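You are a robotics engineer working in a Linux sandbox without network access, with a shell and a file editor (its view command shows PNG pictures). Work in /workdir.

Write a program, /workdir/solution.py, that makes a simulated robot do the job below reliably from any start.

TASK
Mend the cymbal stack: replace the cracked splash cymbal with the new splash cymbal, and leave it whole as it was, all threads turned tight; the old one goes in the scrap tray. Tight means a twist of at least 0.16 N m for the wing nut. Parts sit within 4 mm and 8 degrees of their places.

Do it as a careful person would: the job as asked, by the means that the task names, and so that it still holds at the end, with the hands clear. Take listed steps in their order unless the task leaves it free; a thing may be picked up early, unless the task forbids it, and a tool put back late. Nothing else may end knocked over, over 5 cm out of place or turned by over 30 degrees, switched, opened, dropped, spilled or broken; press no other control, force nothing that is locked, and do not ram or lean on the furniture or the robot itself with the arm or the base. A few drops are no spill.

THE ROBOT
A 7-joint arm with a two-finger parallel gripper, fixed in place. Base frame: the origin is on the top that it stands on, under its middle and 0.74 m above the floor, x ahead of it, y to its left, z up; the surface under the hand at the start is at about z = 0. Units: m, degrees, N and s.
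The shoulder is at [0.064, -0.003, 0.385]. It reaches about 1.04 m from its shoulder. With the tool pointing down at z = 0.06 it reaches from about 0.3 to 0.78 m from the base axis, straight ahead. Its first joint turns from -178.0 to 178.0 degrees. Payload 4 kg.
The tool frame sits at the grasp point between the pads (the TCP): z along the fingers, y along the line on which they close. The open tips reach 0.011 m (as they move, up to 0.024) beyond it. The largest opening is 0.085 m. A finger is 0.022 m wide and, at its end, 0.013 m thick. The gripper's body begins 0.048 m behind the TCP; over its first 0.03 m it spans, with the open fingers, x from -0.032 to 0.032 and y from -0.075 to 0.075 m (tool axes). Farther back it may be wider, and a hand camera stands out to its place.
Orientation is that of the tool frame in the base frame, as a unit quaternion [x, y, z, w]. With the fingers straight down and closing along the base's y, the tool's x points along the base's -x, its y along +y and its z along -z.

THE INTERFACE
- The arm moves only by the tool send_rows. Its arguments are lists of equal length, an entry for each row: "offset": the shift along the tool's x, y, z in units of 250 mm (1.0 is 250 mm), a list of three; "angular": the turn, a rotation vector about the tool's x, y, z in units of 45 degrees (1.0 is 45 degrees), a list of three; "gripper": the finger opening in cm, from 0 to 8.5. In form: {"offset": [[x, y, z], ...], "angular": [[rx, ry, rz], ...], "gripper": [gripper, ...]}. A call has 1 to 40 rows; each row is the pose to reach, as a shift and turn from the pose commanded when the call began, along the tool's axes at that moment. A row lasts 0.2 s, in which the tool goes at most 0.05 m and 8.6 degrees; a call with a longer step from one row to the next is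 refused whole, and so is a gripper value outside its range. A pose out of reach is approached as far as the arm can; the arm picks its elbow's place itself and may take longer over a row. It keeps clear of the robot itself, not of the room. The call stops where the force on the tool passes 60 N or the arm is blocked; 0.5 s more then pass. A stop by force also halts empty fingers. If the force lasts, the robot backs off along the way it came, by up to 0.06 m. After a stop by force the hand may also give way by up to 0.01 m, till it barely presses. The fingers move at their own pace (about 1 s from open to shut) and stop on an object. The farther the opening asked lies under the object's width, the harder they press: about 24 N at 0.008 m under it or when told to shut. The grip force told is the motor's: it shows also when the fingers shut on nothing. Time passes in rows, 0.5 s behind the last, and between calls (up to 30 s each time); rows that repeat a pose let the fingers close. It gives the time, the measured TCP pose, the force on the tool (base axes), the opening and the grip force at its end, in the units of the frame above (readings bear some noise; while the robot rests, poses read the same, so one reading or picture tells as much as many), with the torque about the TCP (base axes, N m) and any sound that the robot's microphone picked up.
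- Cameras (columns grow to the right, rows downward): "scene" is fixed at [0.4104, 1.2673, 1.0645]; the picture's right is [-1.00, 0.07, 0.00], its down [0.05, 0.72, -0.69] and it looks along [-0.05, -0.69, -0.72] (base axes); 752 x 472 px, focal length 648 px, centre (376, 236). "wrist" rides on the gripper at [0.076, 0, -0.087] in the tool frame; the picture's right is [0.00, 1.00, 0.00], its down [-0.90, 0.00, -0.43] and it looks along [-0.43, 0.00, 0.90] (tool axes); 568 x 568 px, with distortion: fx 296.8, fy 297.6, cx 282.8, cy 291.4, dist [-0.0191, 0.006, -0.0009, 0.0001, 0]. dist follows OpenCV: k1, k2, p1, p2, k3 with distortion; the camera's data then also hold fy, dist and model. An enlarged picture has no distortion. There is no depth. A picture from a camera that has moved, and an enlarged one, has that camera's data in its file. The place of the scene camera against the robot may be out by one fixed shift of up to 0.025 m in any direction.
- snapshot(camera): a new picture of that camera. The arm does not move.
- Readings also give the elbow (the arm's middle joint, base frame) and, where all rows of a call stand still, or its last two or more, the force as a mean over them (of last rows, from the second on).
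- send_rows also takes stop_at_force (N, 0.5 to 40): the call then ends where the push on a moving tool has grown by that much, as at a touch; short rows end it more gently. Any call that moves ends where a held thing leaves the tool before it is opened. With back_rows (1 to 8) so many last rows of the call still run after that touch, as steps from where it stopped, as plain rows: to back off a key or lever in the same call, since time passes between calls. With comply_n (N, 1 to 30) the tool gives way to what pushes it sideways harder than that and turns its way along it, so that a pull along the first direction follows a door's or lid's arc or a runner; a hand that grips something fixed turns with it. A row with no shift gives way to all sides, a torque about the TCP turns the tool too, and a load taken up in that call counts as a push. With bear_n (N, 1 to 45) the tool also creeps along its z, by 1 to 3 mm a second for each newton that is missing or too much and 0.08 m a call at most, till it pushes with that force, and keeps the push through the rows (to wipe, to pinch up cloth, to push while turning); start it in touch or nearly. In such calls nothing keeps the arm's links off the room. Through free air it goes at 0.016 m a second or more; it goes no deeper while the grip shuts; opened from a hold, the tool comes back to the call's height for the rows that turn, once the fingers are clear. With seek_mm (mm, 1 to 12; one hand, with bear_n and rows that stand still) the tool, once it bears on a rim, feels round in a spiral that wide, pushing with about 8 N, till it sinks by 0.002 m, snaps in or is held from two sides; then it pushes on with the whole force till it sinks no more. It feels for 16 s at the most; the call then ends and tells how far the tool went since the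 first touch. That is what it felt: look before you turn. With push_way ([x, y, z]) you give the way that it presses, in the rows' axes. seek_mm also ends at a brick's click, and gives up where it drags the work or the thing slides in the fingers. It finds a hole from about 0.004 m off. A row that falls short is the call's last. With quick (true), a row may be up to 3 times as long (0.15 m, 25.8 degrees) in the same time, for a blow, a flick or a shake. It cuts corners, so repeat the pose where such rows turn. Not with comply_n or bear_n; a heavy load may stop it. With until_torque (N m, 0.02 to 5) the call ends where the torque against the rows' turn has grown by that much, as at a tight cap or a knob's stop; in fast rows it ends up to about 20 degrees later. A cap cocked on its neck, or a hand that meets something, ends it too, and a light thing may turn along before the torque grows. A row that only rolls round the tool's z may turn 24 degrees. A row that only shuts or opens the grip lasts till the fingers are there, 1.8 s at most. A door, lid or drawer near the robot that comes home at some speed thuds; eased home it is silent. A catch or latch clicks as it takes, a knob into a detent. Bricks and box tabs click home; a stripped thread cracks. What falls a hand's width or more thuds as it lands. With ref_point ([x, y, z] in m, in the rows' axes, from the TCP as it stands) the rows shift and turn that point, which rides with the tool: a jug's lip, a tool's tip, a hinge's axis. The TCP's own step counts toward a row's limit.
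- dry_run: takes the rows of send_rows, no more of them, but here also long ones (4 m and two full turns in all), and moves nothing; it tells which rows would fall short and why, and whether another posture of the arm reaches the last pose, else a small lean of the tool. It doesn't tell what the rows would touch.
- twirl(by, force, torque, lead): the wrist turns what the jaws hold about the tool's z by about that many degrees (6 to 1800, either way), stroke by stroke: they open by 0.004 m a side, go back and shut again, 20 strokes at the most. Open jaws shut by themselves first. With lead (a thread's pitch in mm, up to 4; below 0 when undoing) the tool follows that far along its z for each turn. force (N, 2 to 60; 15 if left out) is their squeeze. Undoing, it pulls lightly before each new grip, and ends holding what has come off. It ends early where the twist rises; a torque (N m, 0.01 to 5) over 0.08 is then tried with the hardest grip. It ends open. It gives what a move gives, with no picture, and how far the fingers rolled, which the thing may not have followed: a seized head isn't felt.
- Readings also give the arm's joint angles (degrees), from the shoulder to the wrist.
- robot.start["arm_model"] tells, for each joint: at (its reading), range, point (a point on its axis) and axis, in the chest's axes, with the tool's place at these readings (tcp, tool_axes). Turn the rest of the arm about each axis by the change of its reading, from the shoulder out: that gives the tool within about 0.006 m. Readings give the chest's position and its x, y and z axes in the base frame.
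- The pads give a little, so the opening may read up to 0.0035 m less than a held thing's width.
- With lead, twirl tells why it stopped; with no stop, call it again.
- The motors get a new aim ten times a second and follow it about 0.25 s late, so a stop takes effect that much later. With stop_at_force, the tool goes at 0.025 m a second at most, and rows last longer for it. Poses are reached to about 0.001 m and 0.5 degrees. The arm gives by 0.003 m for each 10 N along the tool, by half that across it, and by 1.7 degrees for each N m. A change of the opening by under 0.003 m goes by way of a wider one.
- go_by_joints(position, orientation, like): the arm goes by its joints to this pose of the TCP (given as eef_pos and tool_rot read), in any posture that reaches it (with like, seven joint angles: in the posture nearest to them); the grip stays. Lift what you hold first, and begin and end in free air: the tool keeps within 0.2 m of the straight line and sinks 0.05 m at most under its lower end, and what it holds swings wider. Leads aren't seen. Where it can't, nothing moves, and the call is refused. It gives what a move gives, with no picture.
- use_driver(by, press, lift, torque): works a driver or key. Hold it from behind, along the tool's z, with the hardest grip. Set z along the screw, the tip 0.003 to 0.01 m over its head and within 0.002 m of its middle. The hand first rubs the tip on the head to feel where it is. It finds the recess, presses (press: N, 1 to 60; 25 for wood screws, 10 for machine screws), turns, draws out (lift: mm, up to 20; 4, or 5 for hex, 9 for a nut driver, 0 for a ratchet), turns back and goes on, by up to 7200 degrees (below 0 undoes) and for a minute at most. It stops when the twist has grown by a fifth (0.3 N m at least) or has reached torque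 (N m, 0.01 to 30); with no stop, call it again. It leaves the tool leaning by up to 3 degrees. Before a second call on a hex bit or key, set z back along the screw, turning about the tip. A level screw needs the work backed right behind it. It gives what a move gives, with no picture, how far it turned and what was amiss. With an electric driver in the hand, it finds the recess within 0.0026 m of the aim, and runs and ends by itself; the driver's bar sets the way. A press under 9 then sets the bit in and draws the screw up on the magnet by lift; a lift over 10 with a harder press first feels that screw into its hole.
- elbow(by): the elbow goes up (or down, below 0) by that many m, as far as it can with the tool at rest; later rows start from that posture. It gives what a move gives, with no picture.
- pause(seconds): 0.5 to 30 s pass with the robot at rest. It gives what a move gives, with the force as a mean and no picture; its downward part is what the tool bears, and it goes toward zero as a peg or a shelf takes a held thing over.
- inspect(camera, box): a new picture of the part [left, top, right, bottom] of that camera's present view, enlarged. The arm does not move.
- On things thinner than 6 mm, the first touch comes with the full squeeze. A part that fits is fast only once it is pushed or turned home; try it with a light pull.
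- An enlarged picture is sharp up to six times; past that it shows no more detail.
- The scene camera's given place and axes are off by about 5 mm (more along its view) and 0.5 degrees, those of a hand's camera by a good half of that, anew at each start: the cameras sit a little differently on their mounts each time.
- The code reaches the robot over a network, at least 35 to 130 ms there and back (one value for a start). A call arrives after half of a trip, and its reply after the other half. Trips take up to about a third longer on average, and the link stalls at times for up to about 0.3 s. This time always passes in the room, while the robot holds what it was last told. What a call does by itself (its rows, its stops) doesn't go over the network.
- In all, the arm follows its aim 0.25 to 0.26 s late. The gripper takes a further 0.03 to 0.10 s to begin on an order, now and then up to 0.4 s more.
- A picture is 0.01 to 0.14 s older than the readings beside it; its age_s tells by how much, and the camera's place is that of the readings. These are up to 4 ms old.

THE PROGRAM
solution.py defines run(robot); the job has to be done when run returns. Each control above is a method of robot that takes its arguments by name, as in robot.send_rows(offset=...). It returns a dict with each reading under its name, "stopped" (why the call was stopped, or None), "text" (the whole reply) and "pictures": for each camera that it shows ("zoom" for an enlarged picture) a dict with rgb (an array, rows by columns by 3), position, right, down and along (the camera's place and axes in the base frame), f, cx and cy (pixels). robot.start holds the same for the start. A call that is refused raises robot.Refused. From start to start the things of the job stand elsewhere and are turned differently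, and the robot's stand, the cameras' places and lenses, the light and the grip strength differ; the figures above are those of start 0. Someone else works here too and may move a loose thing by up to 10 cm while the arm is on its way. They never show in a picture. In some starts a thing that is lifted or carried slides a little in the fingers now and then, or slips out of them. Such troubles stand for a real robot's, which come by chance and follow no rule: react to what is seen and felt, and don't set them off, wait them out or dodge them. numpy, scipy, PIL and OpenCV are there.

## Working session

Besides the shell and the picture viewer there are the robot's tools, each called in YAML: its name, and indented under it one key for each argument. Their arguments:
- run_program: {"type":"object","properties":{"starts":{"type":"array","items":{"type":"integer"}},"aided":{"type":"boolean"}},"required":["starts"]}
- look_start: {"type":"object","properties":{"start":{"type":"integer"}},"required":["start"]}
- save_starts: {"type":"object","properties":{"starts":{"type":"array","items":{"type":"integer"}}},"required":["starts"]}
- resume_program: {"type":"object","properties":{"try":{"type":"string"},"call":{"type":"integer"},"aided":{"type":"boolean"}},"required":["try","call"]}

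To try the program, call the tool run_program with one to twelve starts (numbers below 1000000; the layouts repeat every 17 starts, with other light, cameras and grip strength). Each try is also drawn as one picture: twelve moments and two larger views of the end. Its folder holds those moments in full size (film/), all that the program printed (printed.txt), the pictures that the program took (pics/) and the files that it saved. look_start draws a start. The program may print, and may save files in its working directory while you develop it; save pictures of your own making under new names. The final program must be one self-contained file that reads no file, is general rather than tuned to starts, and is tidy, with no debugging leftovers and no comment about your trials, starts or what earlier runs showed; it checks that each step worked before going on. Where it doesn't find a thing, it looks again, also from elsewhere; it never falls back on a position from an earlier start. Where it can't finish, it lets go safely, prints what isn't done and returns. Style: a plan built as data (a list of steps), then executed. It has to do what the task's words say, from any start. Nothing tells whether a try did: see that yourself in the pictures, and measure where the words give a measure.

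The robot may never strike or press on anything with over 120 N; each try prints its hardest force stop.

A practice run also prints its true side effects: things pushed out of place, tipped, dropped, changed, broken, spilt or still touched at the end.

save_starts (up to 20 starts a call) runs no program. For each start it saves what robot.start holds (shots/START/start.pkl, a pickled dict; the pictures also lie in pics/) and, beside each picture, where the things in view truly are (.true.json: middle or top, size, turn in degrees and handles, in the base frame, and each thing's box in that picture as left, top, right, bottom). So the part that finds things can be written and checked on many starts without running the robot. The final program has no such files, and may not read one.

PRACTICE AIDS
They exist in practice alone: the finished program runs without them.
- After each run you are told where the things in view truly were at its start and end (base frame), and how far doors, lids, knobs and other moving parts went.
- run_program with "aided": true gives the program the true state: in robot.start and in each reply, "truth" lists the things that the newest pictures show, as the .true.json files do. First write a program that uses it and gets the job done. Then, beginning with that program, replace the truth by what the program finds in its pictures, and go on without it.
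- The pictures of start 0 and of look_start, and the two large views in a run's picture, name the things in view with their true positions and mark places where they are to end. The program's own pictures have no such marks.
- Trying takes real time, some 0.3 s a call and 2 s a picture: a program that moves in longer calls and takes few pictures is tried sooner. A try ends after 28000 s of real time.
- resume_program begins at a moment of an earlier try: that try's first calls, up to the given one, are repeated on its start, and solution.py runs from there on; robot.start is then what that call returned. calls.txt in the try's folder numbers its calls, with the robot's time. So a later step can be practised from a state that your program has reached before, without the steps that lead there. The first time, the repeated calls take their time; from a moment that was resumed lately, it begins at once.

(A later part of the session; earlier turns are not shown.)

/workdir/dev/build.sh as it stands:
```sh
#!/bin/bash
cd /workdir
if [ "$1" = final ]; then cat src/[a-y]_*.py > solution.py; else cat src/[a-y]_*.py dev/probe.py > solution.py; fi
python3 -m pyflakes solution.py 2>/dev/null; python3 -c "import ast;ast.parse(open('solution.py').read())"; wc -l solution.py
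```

```bash
cd /workdir; sed -n 520,810p src/f_job.py; cat dev/probe.py
```

```text
        return [Station([(at(self.rod, z + BY_HUB.over), facing(heading - angle + turned)) for z, turned in
                         ((0.19, angle), (NUT_SEAT, angle), (NUT_SEAT, 90), (NUT_SEAT, 0), (NUT_SEAT, 90), (NUT_SEAT, 180))],
                        (heading - angle, angle), rank / 10)
                for heading in headings for rank, angle in enumerate(angles)]

    def grip_nut(self, angles):
        """Grips the nut on the rod between its wings."""
        top = at(self.rod, NUT_SEAT + NUT_HEIGHT)
        self.sight_stack(self.look_down(top, 0.2))
        wings = NUT_LOOK.spot(self.eye.look(top, 0.04), self.rod, 0.003, NUT_SEAT).heading
        self.arm.move(self.arm.place, opening=BY_HUB.opened)
        station = self.arm.go(self.nut_stations((wings + 90, wings - 90), angles), ignore=("stack",))
        self.stroke_end, self.turned = station.way
        grip = station.poses[1][0]
        self.arm.move(grip + 0.036 * UP)
        if not self.arm.move(grip, step=0.004, stop_at_force=4):
            self.arm.move(*station.poses[0])
            raise Trouble("the fingers touched the nut from above")
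        self.arm.settle(grip)
        self.shut_on(NUT, BY_HUB)

    def roll(self, to, step, lead, **options):
        """Rolls the hand to an angle of its stroke, rising by lead for each turn; False where that was cut short."""
        place, start = self.arm.place, self.turned

        def row(angle):
            return at(place, max(place[2] + lead * (angle - start) / 360, NUT_SEAT + BY_HUB.over - 0.001)), facing(self.stroke_end + angle)

        angles = np.linspace(start, to, math.ceil(abs(to - start) / step) + 1)[1:]
        done = self.arm.send([(*row(angle), self.arm.opening) for angle in angles], **options)
        self.turned = to if done else (heading_of(self.arm.tool[:, 1]) - self.stroke_end + 90) % 360 - 90
        self.arm.place, self.arm.axes = row(self.turned)
        return done

    def wind(self, to, step=22.5, **options):
        """Turns the nut along its thread; a hand that is off centre swings round the rod, which tells where that is."""
        before, start = self.arm.tcp, self.turned
        done = self.roll(to, step, THREAD_PITCH, **options)
        if abs(self.turned - start) > 120:
            self.rod = self.rod + 0.5 * at((before + self.arm.tcp) / 2 - self.rod, 0.0)
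        return done

    def grip_anew(self, to):
        """Lets go of the nut, goes to the other end of the stroke and grips it again."""
        self.arm.move(self.arm.place, opening=0.062)
        self.arm.move(at(self.rod, self.arm.place[2]))
        self.roll(to, 22.5, 0.0)
        self.shut_on(NUT, BY_HUB)

    def nut_is_fast(self):
        """Tries the nut with a light pull."""
        place = self.arm.place
        self.arm.move(place, rest=3)
        rest, fast = self.arm.force[2], False
        for rise in (0.0015, 0.003, 0.0045):
            self.arm.move(place + rise * UP, rest=3)
            fast = self.arm.force[2] - rest < -2.5
            if fast:
                break
        self.arm.move(place)
        return fast

    def unscrew(self):
        self.grip_nut(range(0, 101, 20))
        self.wind(self.turned + 50, 8.0)
        strokes = round(2 * (THREAD_TOP - NUT_SEAT) / THREAD_PITCH)
        for stroke in range(2 * strokes):
            self.wind(180)
            if stroke >= strokes - 2 and not self.nut_is_fast():
                break
            self.grip_anew(0)
        else:
            raise Trouble("the nut does not come off")
        self.took(Hold(NUT, BY_HUB, np.array([0.0, 0.0, BY_HUB.over]), self.arm.tool.T))
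        self.lift(0.19)

    def twist(self, samples=4):
        """The torque about the rod, as a mean."""
        return np.mean([self.arm.read(self.robot.pause(seconds=0.5))["torque"][2] for _ in range(samples)])

    def set_nut_on(self):
        self.stroke_end, self.turned = self.arm.go(self.nut_stations(range(0, 360, 15), [180]), ignore=("stack",)).way
        self.sight_stack(self.eye.look())
        self.thread()
        self.sink(THREAD_TOP - 0.004, 0.001, 4)
        self.left("rod")

    def start_thread(self):
        if not self.holds(BY_HUB):
            self.grip_nut(range(180, 79, -20))
            if self.nut_is_fast():
                return
        for _ in range(6):
            self.wind(0, 15.0, bear_n=4)
            self.arm.place = at(self.arm.place, self.arm.tcp[2] - 0.001)
            fast = self.nut_is_fast()
            self.grip_anew(180)
            if fast:
                return
        raise Trouble("the nut does not take the thread")

    def nip_up(self):
        """Turns the nut on in small steps till it is tight; False where it turns out to be still running free."""
        for step in range(25):
            if self.turned < 1:
                self.grip_anew(180)
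            self.wind(max(self.turned - 4, 0))
            twist = self.twist()
            if twist > 1.35 * TIGHT:
                return True
            if step >= 4 and twist < 0.25 * TIGHT:
                break
        return False

    def tighten(self):
        if not self.holds(BY_HUB):
            self.grip_nut(range(180, 79, -20))
        for _ in range(22):
            if self.turned < 1:
                self.grip_anew(180)
            near = self.arm.place[2] - BY_HUB.over < NUT_SEAT + 0.002
            if not self.wind(0, 10.0 if near else 22.5, until_torque=0.1) and self.nip_up():
                return self.back_off()
        raise Trouble("the nut does not get tight")

    # Steps

    def bring(self, part, goal):
        if part is not TOP_FELT:
            self.gather_felt()
        if self.where[part] == goal:
            return
        if self.hold is None:
            if part is NUT and self.where[part] == "rod":
                self.unscrew()
            else:
                (self.take_dish if isinstance(part, Dish) else self.take_knob)(part)
        if self.hold.makeshift:
            self.park()
            raise Trouble(f"the {part.name} had to be set down to be taken anew")
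        {"table": self.park, "tray": self.scrap}.get(goal, self.set_nut_on if part is NUT else self.stack)()

    def bed_felt(self):
        """Sees that the top felt lies in the cup of the chime, and puts it there if it came off by itself."""
        self.gather_felt()
        if self.where[TOP_FELT] != "cup":
            self.bring(TOP_FELT, "cup")
            if not self.felt_lies_flat():
                self.doubt_felt(CHIME)
                raise Trouble("the top felt does not lie flat in the chime")

    def felt_lies_flat(self):
        place = at(self.rod, CHIME_SEAT) if self.where[CHIME] == "rod" else self.locate(CHIME).place
        return SEATED_FELT_LOOK.spot(self.look_down(place, 0.24, 0.05), place, 0.004, place[2] + SHEET).score > 0.52

    def lies_in_tray(self, view):
        sighting = OLD.look.spot(view, self.room.tray[0], 0.1, TRAY_FLOOR + SPLASH_HEIGHT - SHEET)
        return sighting.score > 0.35 and self.room.off_tray(sighting.place) < -SPLASH_RADIUS / 2

    def check_tray(self):
        if not (self.lies_in_tray(self.eye.look()) or self.lies_in_tray(self.look_down(at(self.room.tray[0], 0.0), 0.36))):
            raise Trouble("the cracked splash is not to be seen in the tray")

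    def check_stack(self):
        view = self.look_down(at(self.rod, NUT_SEAT), 0.25, 0.1)
        if STACK_LOOK.spot(view, self.rod, 0.01).score < 0.6 or NUT.look.spot(view, self.rod, 0.01, NUT_SEAT).score < 0.35:
            raise Trouble("the stack does not look whole")

    # After trouble

    def back_off(self):
        """Takes the fingers off the nut, where they hold it on the rod."""
        if self.hold is None and self.holds(BY_HUB):
            self.arm.grip(0.062)
            self.arm.shift(0.08 * UP)

    def doubt_felt(self, part):
        """After trouble with the chime, its felt may no longer lie in the cup."""
        if part is CHIME and self.where[TOP_FELT] == "cup":
            self.where[TOP_FELT], self.places[TOP_FELT] = "astray", self.places.get(CHIME, self.rod)

    def gather_felt(self):
        """Sets the top felt down on the table where it has left its place in the cup."""
        if self.where[TOP_FELT] == "astray":
            if self.where[CHIME] == "table" and self.overhang(CHIME, self.places[CHIME]) > 0:
                self.take_dish(CHIME)
            self.put_aside()
            if self.felt_lies_flat():
                self.forget(TOP_FELT)
                self.where[TOP_FELT] = "cup"
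        if self.where[TOP_FELT] in ("astray", "hand"):
            self.bring(TOP_FELT, "table")

    def recover(self):
        """Finds out where a part that left the fingers has fallen: back on the rod or the holder, into the tray or on the table."""
        part, last = self.hold.part, at(self.bore(), 0.0)
        seats = {} if part is TOP_FELT else {"rod": at(self.rod, THREAD_TOP if part is NUT else part.seat)}
        if part is NEW:
            seats["holder"] = at(self.room.things["holder"][0][0], HOLDER_SEAT)
        self.left("astray" if isinstance(part, Knob) else "table")
        self.note(part, last)
        self.doubt_felt(part)
        self.arm.shift(0.04 * UP, opening=0.062)
        for where, place in seats.items():
            if apart(place, last) < 0.25 and part.look.spot(self.look_down(place, 0.2, part.radius + 0.03), place, 0.004, place[2]).score > 0.5:
                self.forget(part)
                self.where[part] = where
                return self.note_stack() if where == "rod" else self.note(part, place)
        if part is OLD and self.lies_in_tray(self.look_down(at(self.room.tray[0], 0.0), 0.36)):
            self.forget(part)
            self.where[part] = "tray"
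        elif part is CHIME:
            self.locate(part)

    def put_aside(self):
        if self.hold is not None:
            self.park()

    def put_back(self):
        if self.hold is not None:
            self.stack()

    def withdraw(self):
        self.back_off()
        self.arm.move(at(self.arm.place, max(self.arm.place[2], 0.25)))

    def attempt(self, title, action, *arguments):
        """Runs a step, again where it meets with trouble; False where it could not be done."""
        slipped, troubles = False, []
        while len(troubles) < 12 and all(troubles.count(trouble) < 6 for trouble in troubles):
            try:
                if slipped and self.hold is not None:
                    self.recover()
                slipped = False
                action(self, *arguments)
                return True
            except (Trouble, self.robot.Refused) as trouble:
                print(f"{title}: {trouble}")
                troubles.append(str(trouble))
                slipped = isinstance(trouble, Slipped) or (self.hold is not None and not self.holds(self.hold.grasp))
                try:
                    self.back_off()
                except (Trouble, self.robot.Refused):
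                    pass
        return False


# Each step: its title, whether later steps depend on it, what to do and with what.
PLAN = [
    ("find the stack, the new splash and the tray", True, Job.survey),
    ("measure the stack", True, Job.measure),
    ("plan where parts can be set down", True, Job.reserve),
    ("unscrew the wing nut and set it down", True, Job.bring, NUT, "table"),
    ("take off the chime with the top felt", True, Job.bring, CHIME, "table"),
    ("take off the middle felt", True, Job.bring, FELT, "table"),
    ("put the cracked splash in the scrap tray", True, Job.bring, OLD, "tray"),
    ("see that it lies in the tray", False, Job.check_tray),
    ("put the new splash on the rod", True, Job.bring, NEW, "rod"),
    ("put the middle felt back", True, Job.bring, FELT, "rod"),
    ("put the chime back with the top felt", True, Job.bring, CHIME, "rod"),
    ("see that the top felt lies in the chime", True, Job.bed_felt),
    ("set the wing nut on the rod", True, Job.bring, NUT, "rod"),
    ("start it on its thread", True, Job.start_thread),
    ("turn the wing nut tight", True, Job.tighten),
    ("see that the stack is whole", False, Job.check_stack),
]

# What is done instead of the rest where a needed step fails.
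RETREAT = [
    ("set down what is held", Job.put_aside),
    ("put it on the rod, where there is no other room", Job.put_back),
    ("lift the hand clear", Job.withdraw),
]


def run(robot):
    job, undone = Job(robot), []
    for number, (title, needed, *step) in enumerate(PLAN):
        if job.attempt(title, *step):
            continue
        undone.append(title)
        if needed:
            undone += [later[0] for later in PLAN[number + 1:]]
            for way_out in RETREAT:
                job.attempt(*way_out)
            break
    print("Not done: " + "; ".join(undone) if undone else "Done.")


# ---- development probe ----
import pickle as _pk, json as _json, sys as _sys, time as _time, traceback as _tb
_run = run
class _Spy:
    def __init__(s, robot):
        s._r = robot; s.start = robot.start; s.Refused = robot.Refused; s.n = 0; s.f = open('trace.txt', 'w'); s.meta = []; s.t = 0; s.truth = {}; s.gos = []; s.last = robot.start; s.inject = None; s.rnd = np.random.default_rng(1)
    def __getattr__(s, name):
        fn = getattr(s._r, name)
        def call(**kw):
            fr = _sys._getframe(1); who = []; job = None
            while fr:
                if fr.f_code.co_name not in ('send', 'call', 'run', '<listcomp>', '<genexpr>', 'bring', 'travel', 'att', 'test') and fr.f_globals is globals(): who.append(fr.f_code.co_name)
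                if isinstance(fr.f_locals.get('self'), Job): job = fr.f_locals['self']
                fr = fr.f_back
            who = '>'.join(who[::-1])
            if s.inject and job is not None and job.hold is not None and s.inject(who, name, kw):
                s.inject = None; arm = job.arm; rnd = s.rnd
                way = np.array(kw['position']) - arm.place if name == 'go_by_joints' else arm.axes @ np.array(kw['offset'][-1]) * 0.25
                L = np.linalg.norm(way); step = min(0.035, L / 4) if name == 'go_by_joints' else min(L / len(kw['offset']), 0.005 if 'stop_at_force' in kw else 1)
                k = int(rnd.integers(0, max(1, min(35, int(L / max(step, 1e-4)) - 3)))); g0 = arm.opening * 100; g1 = min(8.5, arm.gap * 100 + 1.5)
                offs = [(arm.axes.T @ (way / max(L, 1e-6) * min(L, step * (i + 1))) / 0.25).tolist() for i in range(k + 4)]
                s.f.write(f'   INJECT {who} after {k} rows of {step*1e3:.0f} mm\n')
                o = s._r.send_rows(offset=offs, angular=[[0, 0, 0]] * (k + 4), gripper=[g0] * k + [g1] * 4); s.n += 1
                o = s._r.send_rows(offset=[[0, 0, 0]] * 3, angular=[[0, 0, 0]] * 3, gripper=[g1, g0, g0]); o = dict(o, stopped='the held thing left the tool')
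                name_ = name; fn_ = lambda o=o, **kw: o
            else: fn_ = fn
            try: o = fn_(**kw)
            except s.Refused as e:
                s.f.write(f'REFUSED {who} {name} {e}\n'); s.f.flush(); raise
            s.n += 1; o0 = o
            if 'time' not in o: o = dict(s.last, pictures=o.get('pictures'), truth=o.get('truth'), text='')
            s.last = o; s.t = o['time']
            R = Rotation.from_quat(o['tool_rot']).as_matrix()
            ex = [l[:110] for l in o['text'].split('\n') if l and not l.startswith(('time', 'eef_pos', 'tool_rot', 'ft_force', 'torque', 'finger_gap', 'gripper_force', 'joint angles', 'elbow', 'chest', 'joints allow', 'truth', 'mean force'))]
            F = o.get('mean force', o['ft_force'])
            line = f"{s.n} {o['time']:.0f} {who} {np.round(np.array(o['eef_pos'])*1e3,1).tolist()} h{heading_of(R[:,1]):.0f} F{np.round(F,1).tolist()} T{o['torque'][2]} g{o['finger_gap']*1e3:.1f}/{o['gripper_force']:.0f}"
            if name == 'go_by_joints': line += f" q{np.round(o['joint angles']).astype(int).tolist()} dq{np.abs(np.array(o['joint angles'])-kw['like']).max():.0f}"
            if o.get('pictures') and name in ('snapshot', 'inspect'):
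                pic = list(o['pictures'].values())[0]
                tr = o.get('truth') or []
                s.meta.append(dict(n=s.n, who=who, cam=list(o['pictures'])[0], tcp=o['eef_pos'], rot=o['tool_rot'], gap=o['finger_gap'], truth=tr, f=pic['f'], cx=pic['cx'],
                                   mount=[m.tolist() for m in job.eye.mount] if job and hasattr(job, 'eye') else None, rod=None if job is None or getattr(job, 'rod', None) is None else job.rod.tolist(),
                                   hold=None if job is None or getattr(job, 'hold', None) is None else [job.hold.part.name, job.hold.bore.tolist(), job.hold.axes.tolist(), job.hold.side]))
                _json.dump(s.meta, open('meta.json', 'w'))
                line += ' PIC' + str(len(s.meta) - 1) + ' ' + ' '.join(f"{t['name'].split()[-1 if 'spl' not in t['name'] else 0]}{np.round(np.array(t.get('centre',t.get('top')))*1e3).astype(int).tolist()}/{t.get('tilt')}" for t in tr if any(k in t['name'] for k in ('splash', 'felt', 'chime', 'nut')))
            s.f.write(line + ' ' + ' | '.join(ex) + '\n'); s.f.flush()
            return o0
        return call
def run(robot):
    spy = _Spy(robot)
    _spot = Look.spot
    def spot(self, *a, **k):
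        r = _spot(self, *a, **k); spy.f.write('   spot ' + (f'r{self.rims[0][0]*1e3:.0f}' if hasattr(self, 'rims') else f't{self.tilt:.0f}/{self.roll:.0f}') + f' {np.round(r.place*1e3,1).tolist()} {r.score:.2f} {r.heading}\n'); return r
    Look.spot = spot
    _go = Arm.go
    def go(self, *a, **k):
        room = self.planner.room
        if room.cells is not None and not hasattr(spy, 'mapped'):
            spy.mapped = 1; _pk.dump(dict(cells=room.cells[0, 0], table_margin=room.table_margin.astype('f4'), tall_distance=room.tall_distance.astype('f4'), unseen=room.unseen.astype('f4'), start={k: v for k, v in robot.start.items() if k != 'pictures'}), open('room.pkl', 'wb'))
        spy.gos.append(dict(n=spy.n, things=dict(room.things), tray=room.tray, wall=room.wall, load=self.planner.load, joints=self.joints, stations=[(x.poses, x.cost) for x in a[0]], k=k, a=a[1:])); _pk.dump(spy.gos, open('gos.pkl', 'wb'))
        t = _time.process_time(); r = _go(self, *a, **k); spy.f.write(f'   go cost {r.cost:.1f} of {len(a[0])} cpu {_time.process_time()-t:.1f}\n'); return r
    Arm.go = go
    _sh = Job.sight_hold
    def sh(self):
        b = self.hold.bore.copy(); r = _sh(self); spy.f.write(f'   sight {self.hold.part.name} ' + ('' if r else 'None') + str(np.round((self.hold.bore - b) * 1e3, 1).tolist()) + '\n'); return r
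    Job.sight_hold = sh
    _init = Trouble.__init__
    def init(self, *a): _init(self, *a); spy.f.write(f'   TROUBLE {a}\n')
    Trouble.__init__ = init
    _att = Job.attempt
    def att(self, title, *a):
        if self.hold is None and self.rod is not None and self.room.cells is not None:
            spy.states[title] = dict(n=spy.n, where={k.name: v for k, v in self.where.items()}, places={k.name: v for k, v in self.places.items()}, lanes={k.name: v for k, v in self.lanes.items()},
                                     sides={k.name: v for k, v in self.sides.items()}, rod=self.rod, things=dict(self.room.things), tray=self.room.tray, wall=self.room.wall, mount=self.eye.mount,
                                     arm=(self.arm.place, self.arm.axes, self.arm.opening))
            spy.states['grids'] = dict(cell0=self.room.cells[150, 150], table=np.packbits(self.room.table_margin > 0), tall=np.packbits(self.room.tall_distance == 0), unseen=(self.room.unseen * 25).round().astype('u1'), shape=self.room.unseen.shape)
            spy.states['start'] = {k: (v if k != 'pictures' else {'wrist': {a: b for a, b in v['wrist'].items() if a != 'rgb'}}) for k, v in spy.start.items() if k not in ('truth',)}
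            _pk.dump(spy.states, open('states.pkl', 'wb'))
        return _att(self, title, *a)
    Job.attempt = att
    spy.states = {}
    try:
        if 'STATE' in globals():
            import zlib, base64
            st, gr, start = _pk.loads(zlib.decompress(base64.b64decode(STATE)))
            start['pictures']['wrist']['rgb'] = np.zeros((568, 568, 3), 'u1'); spy.start = start
            job = Job(spy); job.arm.read(robot.start if 'eef_pos' in robot.start else spy.pause(seconds=0.5)); job.arm.read(spy.pause(seconds=0.5)); job.arm.place, job.arm.axes, job.arm.opening = st['arm']
            P = {p.name: p for p in globals().values() if isinstance(p, Part)}
            for k in ('where', 'places', 'lanes', 'sides'): getattr(job, k).update({P[a]: b for a, b in st[k].items()})
            job.rod, job.eye.mount = st['rod'], st['mount']; r = job.room; r.things, r.tray, r.wall = st['things'], st['tray'], st['wall']
            un = lambda m: np.unpackbits(m)[:gr['shape'][0] * gr['shape'][1]].reshape(gr['shape']) > 0
            r.cells = grid(gr['cell0'], 0.75, Room.CELL); r.table_margin = ndimage.distance_transform_edt(un(gr['table'])) * Room.CELL
            r.tall_distance = ndimage.distance_transform_edt(~un(gr['tall'])) * Room.CELL if un(gr['tall']).any() else np.ones(gr['shape']); r.unseen = gr['unseen'] / 25
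            r.table_top = cv2.fillConvexPoly(np.zeros(gr['shape'], np.float32), cv2.convexHull(np.argwhere(un(gr['table']))[:, ::-1].astype(np.int32)), 1.0); job.note_stack()
            test(job, spy)
        else: _run(spy)
    except Exception: print(_tb.format_exc()[-900:]); spy.f.write(_tb.format_exc())
    spy.f.close()
```

```bash
cd /workdir; dev/build.sh; rm -rf dev/src_050; cp -r src dev/src_050; ls runs | tail -20; df -h /workdir | tail -1
```

```text
1981 solution.py
046_start75
046_start76
046_start77
046_start78
046_start79
046_start80
046_start81
046_start82
046_start83
046_start84
046_start85
046_start86
047_start77
048_start77
049_start77
050_start77
051_start77
052_start77
053_start77
054_start77
/dev/vda        252G  2.8G   79G   4% /
```

run_program:
  starts: [87,88,89,90,91,92,93,94,95,96,97,98]
  aided: true

```text
start 87: the program ran to its end; ended at 762 s after 408 calls; force stops 0; side effects: none; picture: runs/055_start87/film.png
truly, at the start (base frame, m): cymbal stand middle [0.361, 0.389, 0.075], turned -135.0 degrees; new splash cymbal middle [0.221, 0.231, 0.074], turned -126.0 degrees; cup chime middle [0.361, 0.389, 0.131], turned -135.0 degrees; cymbal felt middle [0.361, 0.389, 0.129], turned -135.0 degrees; wing nut middle [0.361, 0.389, 0.147], turned -135.0 degrees; cracked splash cymbal middle [0.361, 0.389, 0.101], turned -135.0 degrees; scrap tray top [0.633, 0.469, 0.004], turned -138.0 degrees; cymbal leaflet middle [0.365, 0.054, 0.133], turned -137.0 degrees; cymbal holder middle [0.221, 0.231, 0.046], turned -126.0 degrees
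truly, at the end (base frame, m): cymbal stand middle [0.361, 0.389, 0.075], turned -135.0 degrees; new splash cymbal middle [0.36, 0.388, 0.101], turned -83.0 degrees; cup chime middle [0.359, 0.388, 0.131], turned -137.0 degrees; cymbal felt middle [0.36, 0.388, 0.129], turned -137.0 degrees; wing nut middle [0.361, 0.389, 0.147], turned 32.0 degrees; cracked splash cymbal middle [0.646, 0.469, 0.013], turned -127.0 degrees; scrap tray top [0.633, 0.469, 0.004], turned -138.0 degrees; cymbal holder middle [0.221, 0.231, 0.046], turned -126.0 degrees; cymbal leaflet middle [0.365, 0.054, 0.133], turned -137.0 degrees; scrap tray middle [0.633, 0.469, 0.013], turned -138.0 degrees
Done.

start 88: the program ran to its end; ended at 661 s after 350 calls; force stops 0; side effects: none; picture: runs/055_start88/film.png
truly, at the start (base frame, m): cymbal stand middle [0.361, 0.389, 0.075], turned -135.0 degrees; new splash cymbal middle [0.265, 0.222, 0.074], turned -124.0 degrees; cup chime middle [0.361, 0.389, 0.131], turned -135.0 degrees; cymbal felt middle [0.361, 0.389, 0.129], turned -135.0 degrees; wing nut middle [0.361, 0.389, 0.147], turned -135.0 degrees; cracked splash cymbal middle [0.361, 0.389, 0.101], turned -135.0 degrees; scrap tray top [0.632, 0.5, 0.004], turned -145.0 degrees; cymbal holder middle [0.265, 0.222, 0.046], turned -124.0 degrees
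truly, at the end (base frame, m): cymbal stand middle [0.361, 0.389, 0.075], turned -135.0 degrees; new splash cymbal middle [0.361, 0.388, 0.101], turned -87.0 degrees; cup chime middle [0.36, 0.39, 0.131], turned -129.0 degrees; cymbal felt middle [0.361, 0.389, 0.129], turned -127.0 degrees; wing nut middle [0.361, 0.389, 0.147], turned -149.0 degrees; cracked splash cymbal middle [0.646, 0.498, 0.013], turned -128.0 degrees; scrap tray top [0.632, 0.5, 0.004], turned -145.0 degrees; cymbal holder middle [0.265, 0.222, 0.046], turned -123.0 degrees; scrap tray middle [0.632, 0.5, 0.013], turned -145.0 degrees
Done.

start 89: the program ran to its end; ended at 706 s after 359 calls; force stops 0; side effects: none; picture: runs/055_start89/film.png
truly, at the start (base frame, m): cymbal stand middle [0.361, 0.389, 0.075], turned -135.0 degrees; new splash cymbal middle [0.185, 0.302, 0.074], turned -139.0 degrees; cup chime middle [0.361, 0.389, 0.131], turned -135.0 degrees; cymbal felt middle [0.361, 0.389, 0.129], turned -135.0 degrees; wing nut middle [0.361, 0.389, 0.147], turned -135.0 degrees; cracked splash cymbal middle [0.361, 0.389, 0.101], turned -135.0 degrees; scrap tray top [0.631, 0.48, 0.004], turned -135.0 degrees; cymbal leaflet middle [0.373, 0.043, 0.133], turned -131.0 degrees
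truly, at the end (base frame, m): cymbal stand middle [0.36, 0.389, 0.075], turned -135.0 degrees; new splash cymbal middle [0.361, 0.39, 0.101], turned -114.0 degrees; cup chime middle [0.36, 0.39, 0.131], turned -137.0 degrees; cymbal felt middle [0.361, 0.389, 0.129], turned -137.0 degrees; wing nut middle [0.36, 0.389, 0.147], turned -77.0 degrees; cracked splash cymbal middle [0.649, 0.473, 0.013], turned -118.0 degrees; scrap tray top [0.631, 0.48, 0.004], turned -135.0 degrees; cymbal holder middle [0.185, 0.302, 0.046], turned -139.0 degrees; cymbal leaflet middle [0.373, 0.043, 0.133], turned -131.0 degrees; scrap tray middle [0.631, 0.48, 0.013], turned -135.0 degrees
take off the middle felt: the middle felt did not come down on the table
Done.

start 90: the program ran to its end; ended at 452 s after 230 calls; force stops 0; side effects: none; picture: runs/055_start90/film.png
truly, at the start (base frame, m): cymbal stand middle [0.396, 0.353, 0.075], turned -135.0 degrees; new splash cymbal middle [0.297, 0.186, 0.074], turned -153.0 degrees; cup chime middle [0.396, 0.353, 0.131], turned -135.0 degrees; cymbal felt middle [0.396, 0.353, 0.129], turned -135.0 degrees; wing nut middle [0.396, 0.353, 0.147], turned -135.0 degrees; cracked splash cymbal middle [0.396, 0.353, 0.101], turned -135.0 degrees; scrap tray top [0.63, 0.449, 0.004], turned -135.0 degrees
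truly, at the end (base frame, m): cymbal stand middle [0.396, 0.353, 0.075], turned -135.0 degrees; new splash cymbal middle [0.396, 0.354, 0.101], turned -120.0 degrees; cymbal felt middle [0.397, 0.354, 0.115], turned -109.0 degrees; cup chime middle [0.548, 0.181, 0.01], turned 175.0 degrees; cymbal felt middle [0.547, 0.18, 0.008], turned 175.0 degrees; wing nut middle [0.445, 0.529, 0.012], turned -69.0 degrees; cracked splash cymbal middle [0.64, 0.448, 0.013], turned -115.0 degrees; scrap tray top [0.63, 0.449, 0.004], turned -135.0 degrees; cymbal holder middle [0.297, 0.186, 0.046], turned -153.0 degrees; scrap tray middle [0.63, 0.449, 0.013], turned -135.0 degrees; cymbal leaflet middle [0.368, -0.046, 0.133], turned -134.0 degrees
put the chime back with the top felt: no clear way for the arm
put the chime back with the top felt: no clear way for the arm
put the chime back with the top felt: no clear way for the arm
put the chime back with the top felt: no clear way for the arm
put the chime back with the top felt: no clear way for the arm
put the chime back with the top felt: no clear way for the arm
Not done: put the chime back with the top felt; see that the top felt lies in the chime; set the wing nut on the rod; start it on its thread; turn the wing nut tight; see that the stack is whole

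start 91: the program ran to its end; ended at 680 s after 362 calls; force stops 0; side effects: none; picture: runs/055_start91/film.png
truly, at the start (base frame, m): cymbal stand middle [0.389, -0.36, 0.075], turned 135.0 degrees; new splash cymbal middle [0.211, -0.232, 0.074], turned 107.0 degrees; cup chime middle [0.389, -0.361, 0.131], turned 135.0 degrees; cymbal felt middle [0.389, -0.361, 0.129], turned 135.0 degrees; wing nut middle [0.389, -0.36, 0.147], turned 135.0 degrees; cracked splash cymbal middle [0.389, -0.36, 0.101], turned 135.0 degrees; scrap tray top [0.488, -0.587, 0.004], turned 135.0 degrees
truly, at the end (base frame, m): cymbal stand middle [0.389, -0.361, 0.075], turned 135.0 degrees; new splash cymbal middle [0.39, -0.361, 0.101], turned 135.0 degrees; cup chime middle [0.39, -0.36, 0.131], turned 130.0 degrees; cymbal felt middle [0.389, -0.36, 0.129], turned 130.0 degrees; wing nut middle [0.389, -0.361, 0.147], turned -150.0 degrees; cracked splash cymbal middle [0.484, -0.605, 0.013], turned 152.0 degrees; scrap tray top [0.488, -0.587, 0.004], turned 135.0 degrees; cymbal holder middle [0.211, -0.232, 0.046], turned 107.0 degrees; scrap tray middle [0.488, -0.587, 0.013], turned 135.0 degrees
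Done.

start 92: the program ran to its end; ended at 776 s after 401 calls; force stops 0; side effects: none; picture: runs/055_start92/film.png
truly, at the start (base frame, m): cymbal stand middle [0.354, -0.325, 0.075], turned 135.0 degrees; new splash cymbal middle [0.181, -0.215, 0.074], turned 157.0 degrees; cymbal felt middle [0.354, -0.325, 0.115], turned 135.0 degrees; cup chime middle [0.354, -0.325, 0.131], turned 135.0 degrees; cymbal felt middle [0.354, -0.325, 0.129], turned 135.0 degrees; wing nut middle [0.354, -0.325, 0.147], turned 135.0 degrees; cracked splash cymbal middle [0.354, -0.325, 0.101], turned 135.0 degrees; scrap tray top [0.456, -0.58, 0.004], turned 126.0 degrees; cymbal holder middle [0.181, -0.215, 0.046], turned 157.0 degrees
truly, at the end (base frame, m): cymbal stand middle [0.354, -0.325, 0.075], turned 135.0 degrees; new splash cymbal middle [0.354, -0.325, 0.101], turned -178.0 degrees; cymbal felt middle [0.353, -0.325, 0.115], turned 144.0 degrees; cup chime middle [0.354, -0.325, 0.131], turned 129.0 degrees; cymbal felt middle [0.354, -0.325, 0.129], turned 128.0 degrees; wing nut middle [0.354, -0.325, 0.147], turned -70.0 degrees; cracked splash cymbal middle [0.451, -0.601, 0.013], turned 165.0 degrees; scrap tray top [0.456, -0.58, 0.004], turned 126.0 degrees; cymbal holder middle [0.181, -0.215, 0.046], turned 157.0 degrees; scrap tray middle [0.456, -0.58, 0.013], turned 126.0 degrees
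set the wing nut on the rod: the wing nut is not in the fingers
set the wing nut on the rod: the wing nut had to be set down to be taken anew
set the wing nut on the rod: the wing nut had to be set down to be taken anew
Done.

start 93: the program ran to its end; ended at 663 s after 330 calls; force stops 0; side effects: none; picture: runs/055_start93/film.png
truly, at the start (base frame, m): cymbal stand middle [0.53, 0.02, 0.075], turned 180.0 degrees; new splash cymbal middle [0.309, 0.043, 0.074], turned -178.0 degrees; cup chime middle [0.53, 0.02, 0.131], turned -180.0 degrees; cymbal felt middle [0.53, 0.02, 0.129], turned 180.0 degrees; wing nut middle [0.53, 0.02, 0.147], turned 180.0 degrees; cracked splash cymbal middle [0.53, 0.02, 0.101], turned -180.0 degrees; scrap tray top [0.785, -0.118, 0.004], turned -176.0 degrees; cymbal holder middle [0.309, 0.043, 0.046], turned -178.0 degrees
truly, at the end (base frame, m): cymbal stand middle [0.53, 0.02, 0.075], turned 180.0 degrees; new splash cymbal middle [0.53, 0.021, 0.101], turned -149.0 degrees; cup chime middle [0.53, 0.02, 0.131], turned 166.0 degrees; cymbal felt middle [0.531, 0.02, 0.129], turned 167.0 degrees; wing nut middle [0.53, 0.02, 0.147], turned 170.0 degrees; cracked splash cymbal middle [0.794, -0.13, 0.013], turned -167.0 degrees; scrap tray top [0.785, -0.118, 0.004], turned -176.0 degrees; cymbal holder middle [0.309, 0.043, 0.046], turned -178.0 degrees; scrap tray middle [0.785, -0.118, 0.013], turned -176.0 degrees; cymbal leaflet middle [0.298, -0.225, 0.133], turned 180.0 degrees
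Done.

start 94: the program ran to its end; ended at 723 s after 393 calls; force stops 0; side effects: none; picture: runs/055_start94/film.png
truly, at the start (base frame, m): cymbal stand middle [0.361, 0.389, 0.075], turned -135.0 degrees; new splash cymbal middle [0.191, 0.284, 0.074], turned -157.0 degrees; cup chime middle [0.361, 0.389, 0.131], turned -135.0 degrees; cymbal felt middle [0.361, 0.389, 0.129], turned -135.0 degrees; wing nut middle [0.361, 0.389, 0.147], turned -135.0 degrees; cracked splash cymbal middle [0.361, 0.389, 0.101], turned -135.0 degrees; scrap tray top [0.636, 0.474, 0.004], turned -125.0 degrees; cymbal leaflet middle [0.359, 0.076, 0.133], turned -132.0 degrees; cymbal holder middle [0.191, 0.284, 0.046], turned -157.0 degrees
truly, at the end (base frame, m): cymbal stand middle [0.361, 0.389, 0.075], turned -135.0 degrees; new splash cymbal middle [0.36, 0.389, 0.101], turned -132.0 degrees; cup chime middle [0.359, 0.388, 0.131], turned -136.0 degrees; cymbal felt middle [0.361, 0.388, 0.129], turned -136.0 degrees; wing nut middle [0.361, 0.389, 0.147], turned -133.0 degrees; cracked splash cymbal middle [0.65, 0.472, 0.013], turned -108.0 degrees; scrap tray top [0.636, 0.474, 0.004], turned -125.0 degrees; cymbal holder middle [0.191, 0.284, 0.046], turned -157.0 degrees; scrap tray middle [0.636, 0.474, 0.013], turned -125.0 degrees; cymbal leaflet middle [0.359, 0.076, 0.133], turned -132.0 degrees
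Done.

start 95: the program ran to its end; ended at 681 s after 355 calls; force stops 0; side effects: none; picture: runs/055_start95/film.png
truly, at the start (base frame, m): cymbal stand middle [0.12, 0.47, 0.075], turned 90.0 degrees; new splash cymbal middle [0.124, 0.703, 0.074], turned 74.0 degrees; cup chime middle [0.12, 0.47, 0.131], turned 90.0 degrees; cymbal felt middle [0.12, 0.47, 0.129], turned 90.0 degrees; wing nut middle [0.12, 0.47, 0.147], turned 90.0 degrees; cracked splash cymbal middle [0.12, 0.47, 0.101], turned 90.0 degrees; scrap tray top [0.03, 0.24, 0.004], turned 90.0 degrees; scrap tray middle [0.03, 0.24, 0.013], turned 90.0 degrees; cymbal holder middle [0.124, 0.703, 0.046], turned 74.0 degrees
truly, at the end (base frame, m): cymbal stand middle [0.12, 0.47, 0.075], turned 90.0 degrees; new splash cymbal middle [0.12, 0.47, 0.101], turned 75.0 degrees; cup chime middle [0.12, 0.469, 0.131], turned 106.0 degrees; cymbal felt middle [0.12, 0.47, 0.129], turned 106.0 degrees; wing nut middle [0.12, 0.47, 0.147], turned -3.0 degrees; cracked splash cymbal middle [0.033, 0.247, 0.013], turned 147.0 degrees; scrap tray top [0.03, 0.24, 0.004], turned 90.0 degrees; scrap tray middle [0.03, 0.24, 0.013], turned 90.0 degrees; cymbal holder middle [0.123, 0.703, 0.046], turned 74.0 degrees
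Done.

start 96: the program ran to its end; ended at 646 s after 335 calls; force stops 0; side effects: none; picture: runs/055_start96/film.png
truly, at the start (base frame, m): cymbal stand middle [0.318, -0.361, 0.075], turned 135.0 degrees; new splash cymbal middle [0.184, -0.219, 0.074], turned 137.0 degrees; cup chime middle [0.318, -0.361, 0.131], turned 135.0 degrees; cymbal felt middle [0.318, -0.361, 0.129], turned 135.0 degrees; wing nut middle [0.318, -0.361, 0.147], turned 135.0 degrees; cracked splash cymbal middle [0.318, -0.361, 0.101], turned 135.0 degrees; scrap tray top [0.41, -0.632, 0.004], turned 140.0 degrees; scrap tray middle [0.41, -0.632, 0.013], turned 140.0 degrees; cymbal holder middle [0.184, -0.219, 0.046], turned 137.0 degrees; cymbal leaflet middle [-0.012, -0.347, 0.133], turned 141.0 degrees
truly, at the end (base frame, m): cymbal stand middle [0.318, -0.361, 0.075], turned 135.0 degrees; new splash cymbal middle [0.319, -0.36, 0.101], turned 161.0 degrees; cup chime middle [0.319, -0.36, 0.131], turned 157.0 degrees; cymbal felt middle [0.318, -0.361, 0.129], turned 157.0 degrees; wing nut middle [0.318, -0.361, 0.147], turned -87.0 degrees; cracked splash cymbal middle [0.411, -0.651, 0.013], turned 168.0 degrees; scrap tray top [0.41, -0.632, 0.004], turned 140.0 degrees; cymbal holder middle [0.184, -0.219, 0.046], turned 137.0 degrees; scrap tray middle [0.41, -0.632, 0.013], turned 140.0 degrees; cymbal leaflet middle [-0.012, -0.347, 0.133], turned 141.0 degrees
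Done.

start 97: the program ran to its end; ended at 656 s after 331 calls; force stops 0; side effects: none; picture: runs/055_start97/film.png
truly, at the start (base frame, m): cymbal stand middle [0.396, 0.353, 0.075], turned -135.0 degrees; new splash cymbal middle [0.255, 0.2, 0.074], turned -112.0 degrees; cup chime middle [0.396, 0.353, 0.131], turned -135.0 degrees; cymbal felt middle [0.396, 0.353, 0.129], turned -135.0 degrees; wing nut middle [0.396, 0.353, 0.147], turned -135.0 degrees; cracked splash cymbal middle [0.396, 0.353, 0.101], turned -135.0 degrees; scrap tray top [0.664, 0.452, 0.004], turned -128.0 degrees; cymbal holder middle [0.255, 0.2, 0.046], turned -112.0 degrees; scrap tray middle [0.664, 0.452, 0.013], turned -128.0 degrees
truly, at the end (base frame, m): cymbal stand middle [0.396, 0.353, 0.075], turned -135.0 degrees; new splash cymbal middle [0.396, 0.353, 0.101], turned -78.0 degrees; cup chime middle [0.396, 0.354, 0.131], turned -128.0 degrees; cymbal felt middle [0.396, 0.353, 0.129], turned -128.0 degrees; wing nut middle [0.396, 0.353, 0.147], turned -72.0 degrees; cracked splash cymbal middle [0.682, 0.448, 0.013], turned -115.0 degrees; scrap tray top [0.664, 0.452, 0.004], turned -128.0 degrees; cymbal holder middle [0.255, 0.2, 0.046], turned -112.0 degrees; scrap tray middle [0.664, 0.452, 0.013], turned -128.0 degrees
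Done.

start 98: the program ran to its end; ended at 633 s after 336 calls; force stops 0; side effects: none; picture: runs/055_start98/film.png
truly, at the start (base frame, m): cymbal stand middle [0.361, 0.389, 0.075], turned -135.0 degrees; new splash cymbal middle [0.223, 0.189, 0.074], turned -136.0 degrees; cymbal felt middle [0.361, 0.389, 0.115], turned -135.0 degrees; cup chime middle [0.361, 0.389, 0.131], turned -135.0 degrees; cymbal felt middle [0.361, 0.389, 0.129], turned -135.0 degrees; wing nut middle [0.361, 0.389, 0.147], turned -135.0 degrees; cracked splash cymbal middle [0.361, 0.389, 0.101], turned -135.0 degrees; scrap tray top [0.631, 0.503, 0.004], turned -144.0 degrees; cymbal leaflet middle [0.345, 0.008, 0.133], turned -132.0 degrees; cymbal holder middle [0.223, 0.189, 0.046], turned -136.0 degrees
truly, at the end (base frame, m): cymbal stand middle [0.361, 0.389, 0.075], turned -135.0 degrees; new splash cymbal middle [0.361, 0.388, 0.101], turned -88.0 degrees; cup chime middle [0.361, 0.389, 0.131], turned -136.0 degrees; cymbal felt middle [0.361, 0.389, 0.129], turned -136.0 degrees; wing nut middle [0.361, 0.389, 0.147], turned -70.0 degrees; cracked splash cymbal middle [0.647, 0.501, 0.013], turned -108.0 degrees; scrap tray top [0.631, 0.503, 0.004], turned -144.0 degrees; cymbal holder middle [0.223, 0.188, 0.046], turned -136.0 degrees; scrap tray middle [0.631, 0.503, 0.013], turned -144.0 degrees
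Done.
```

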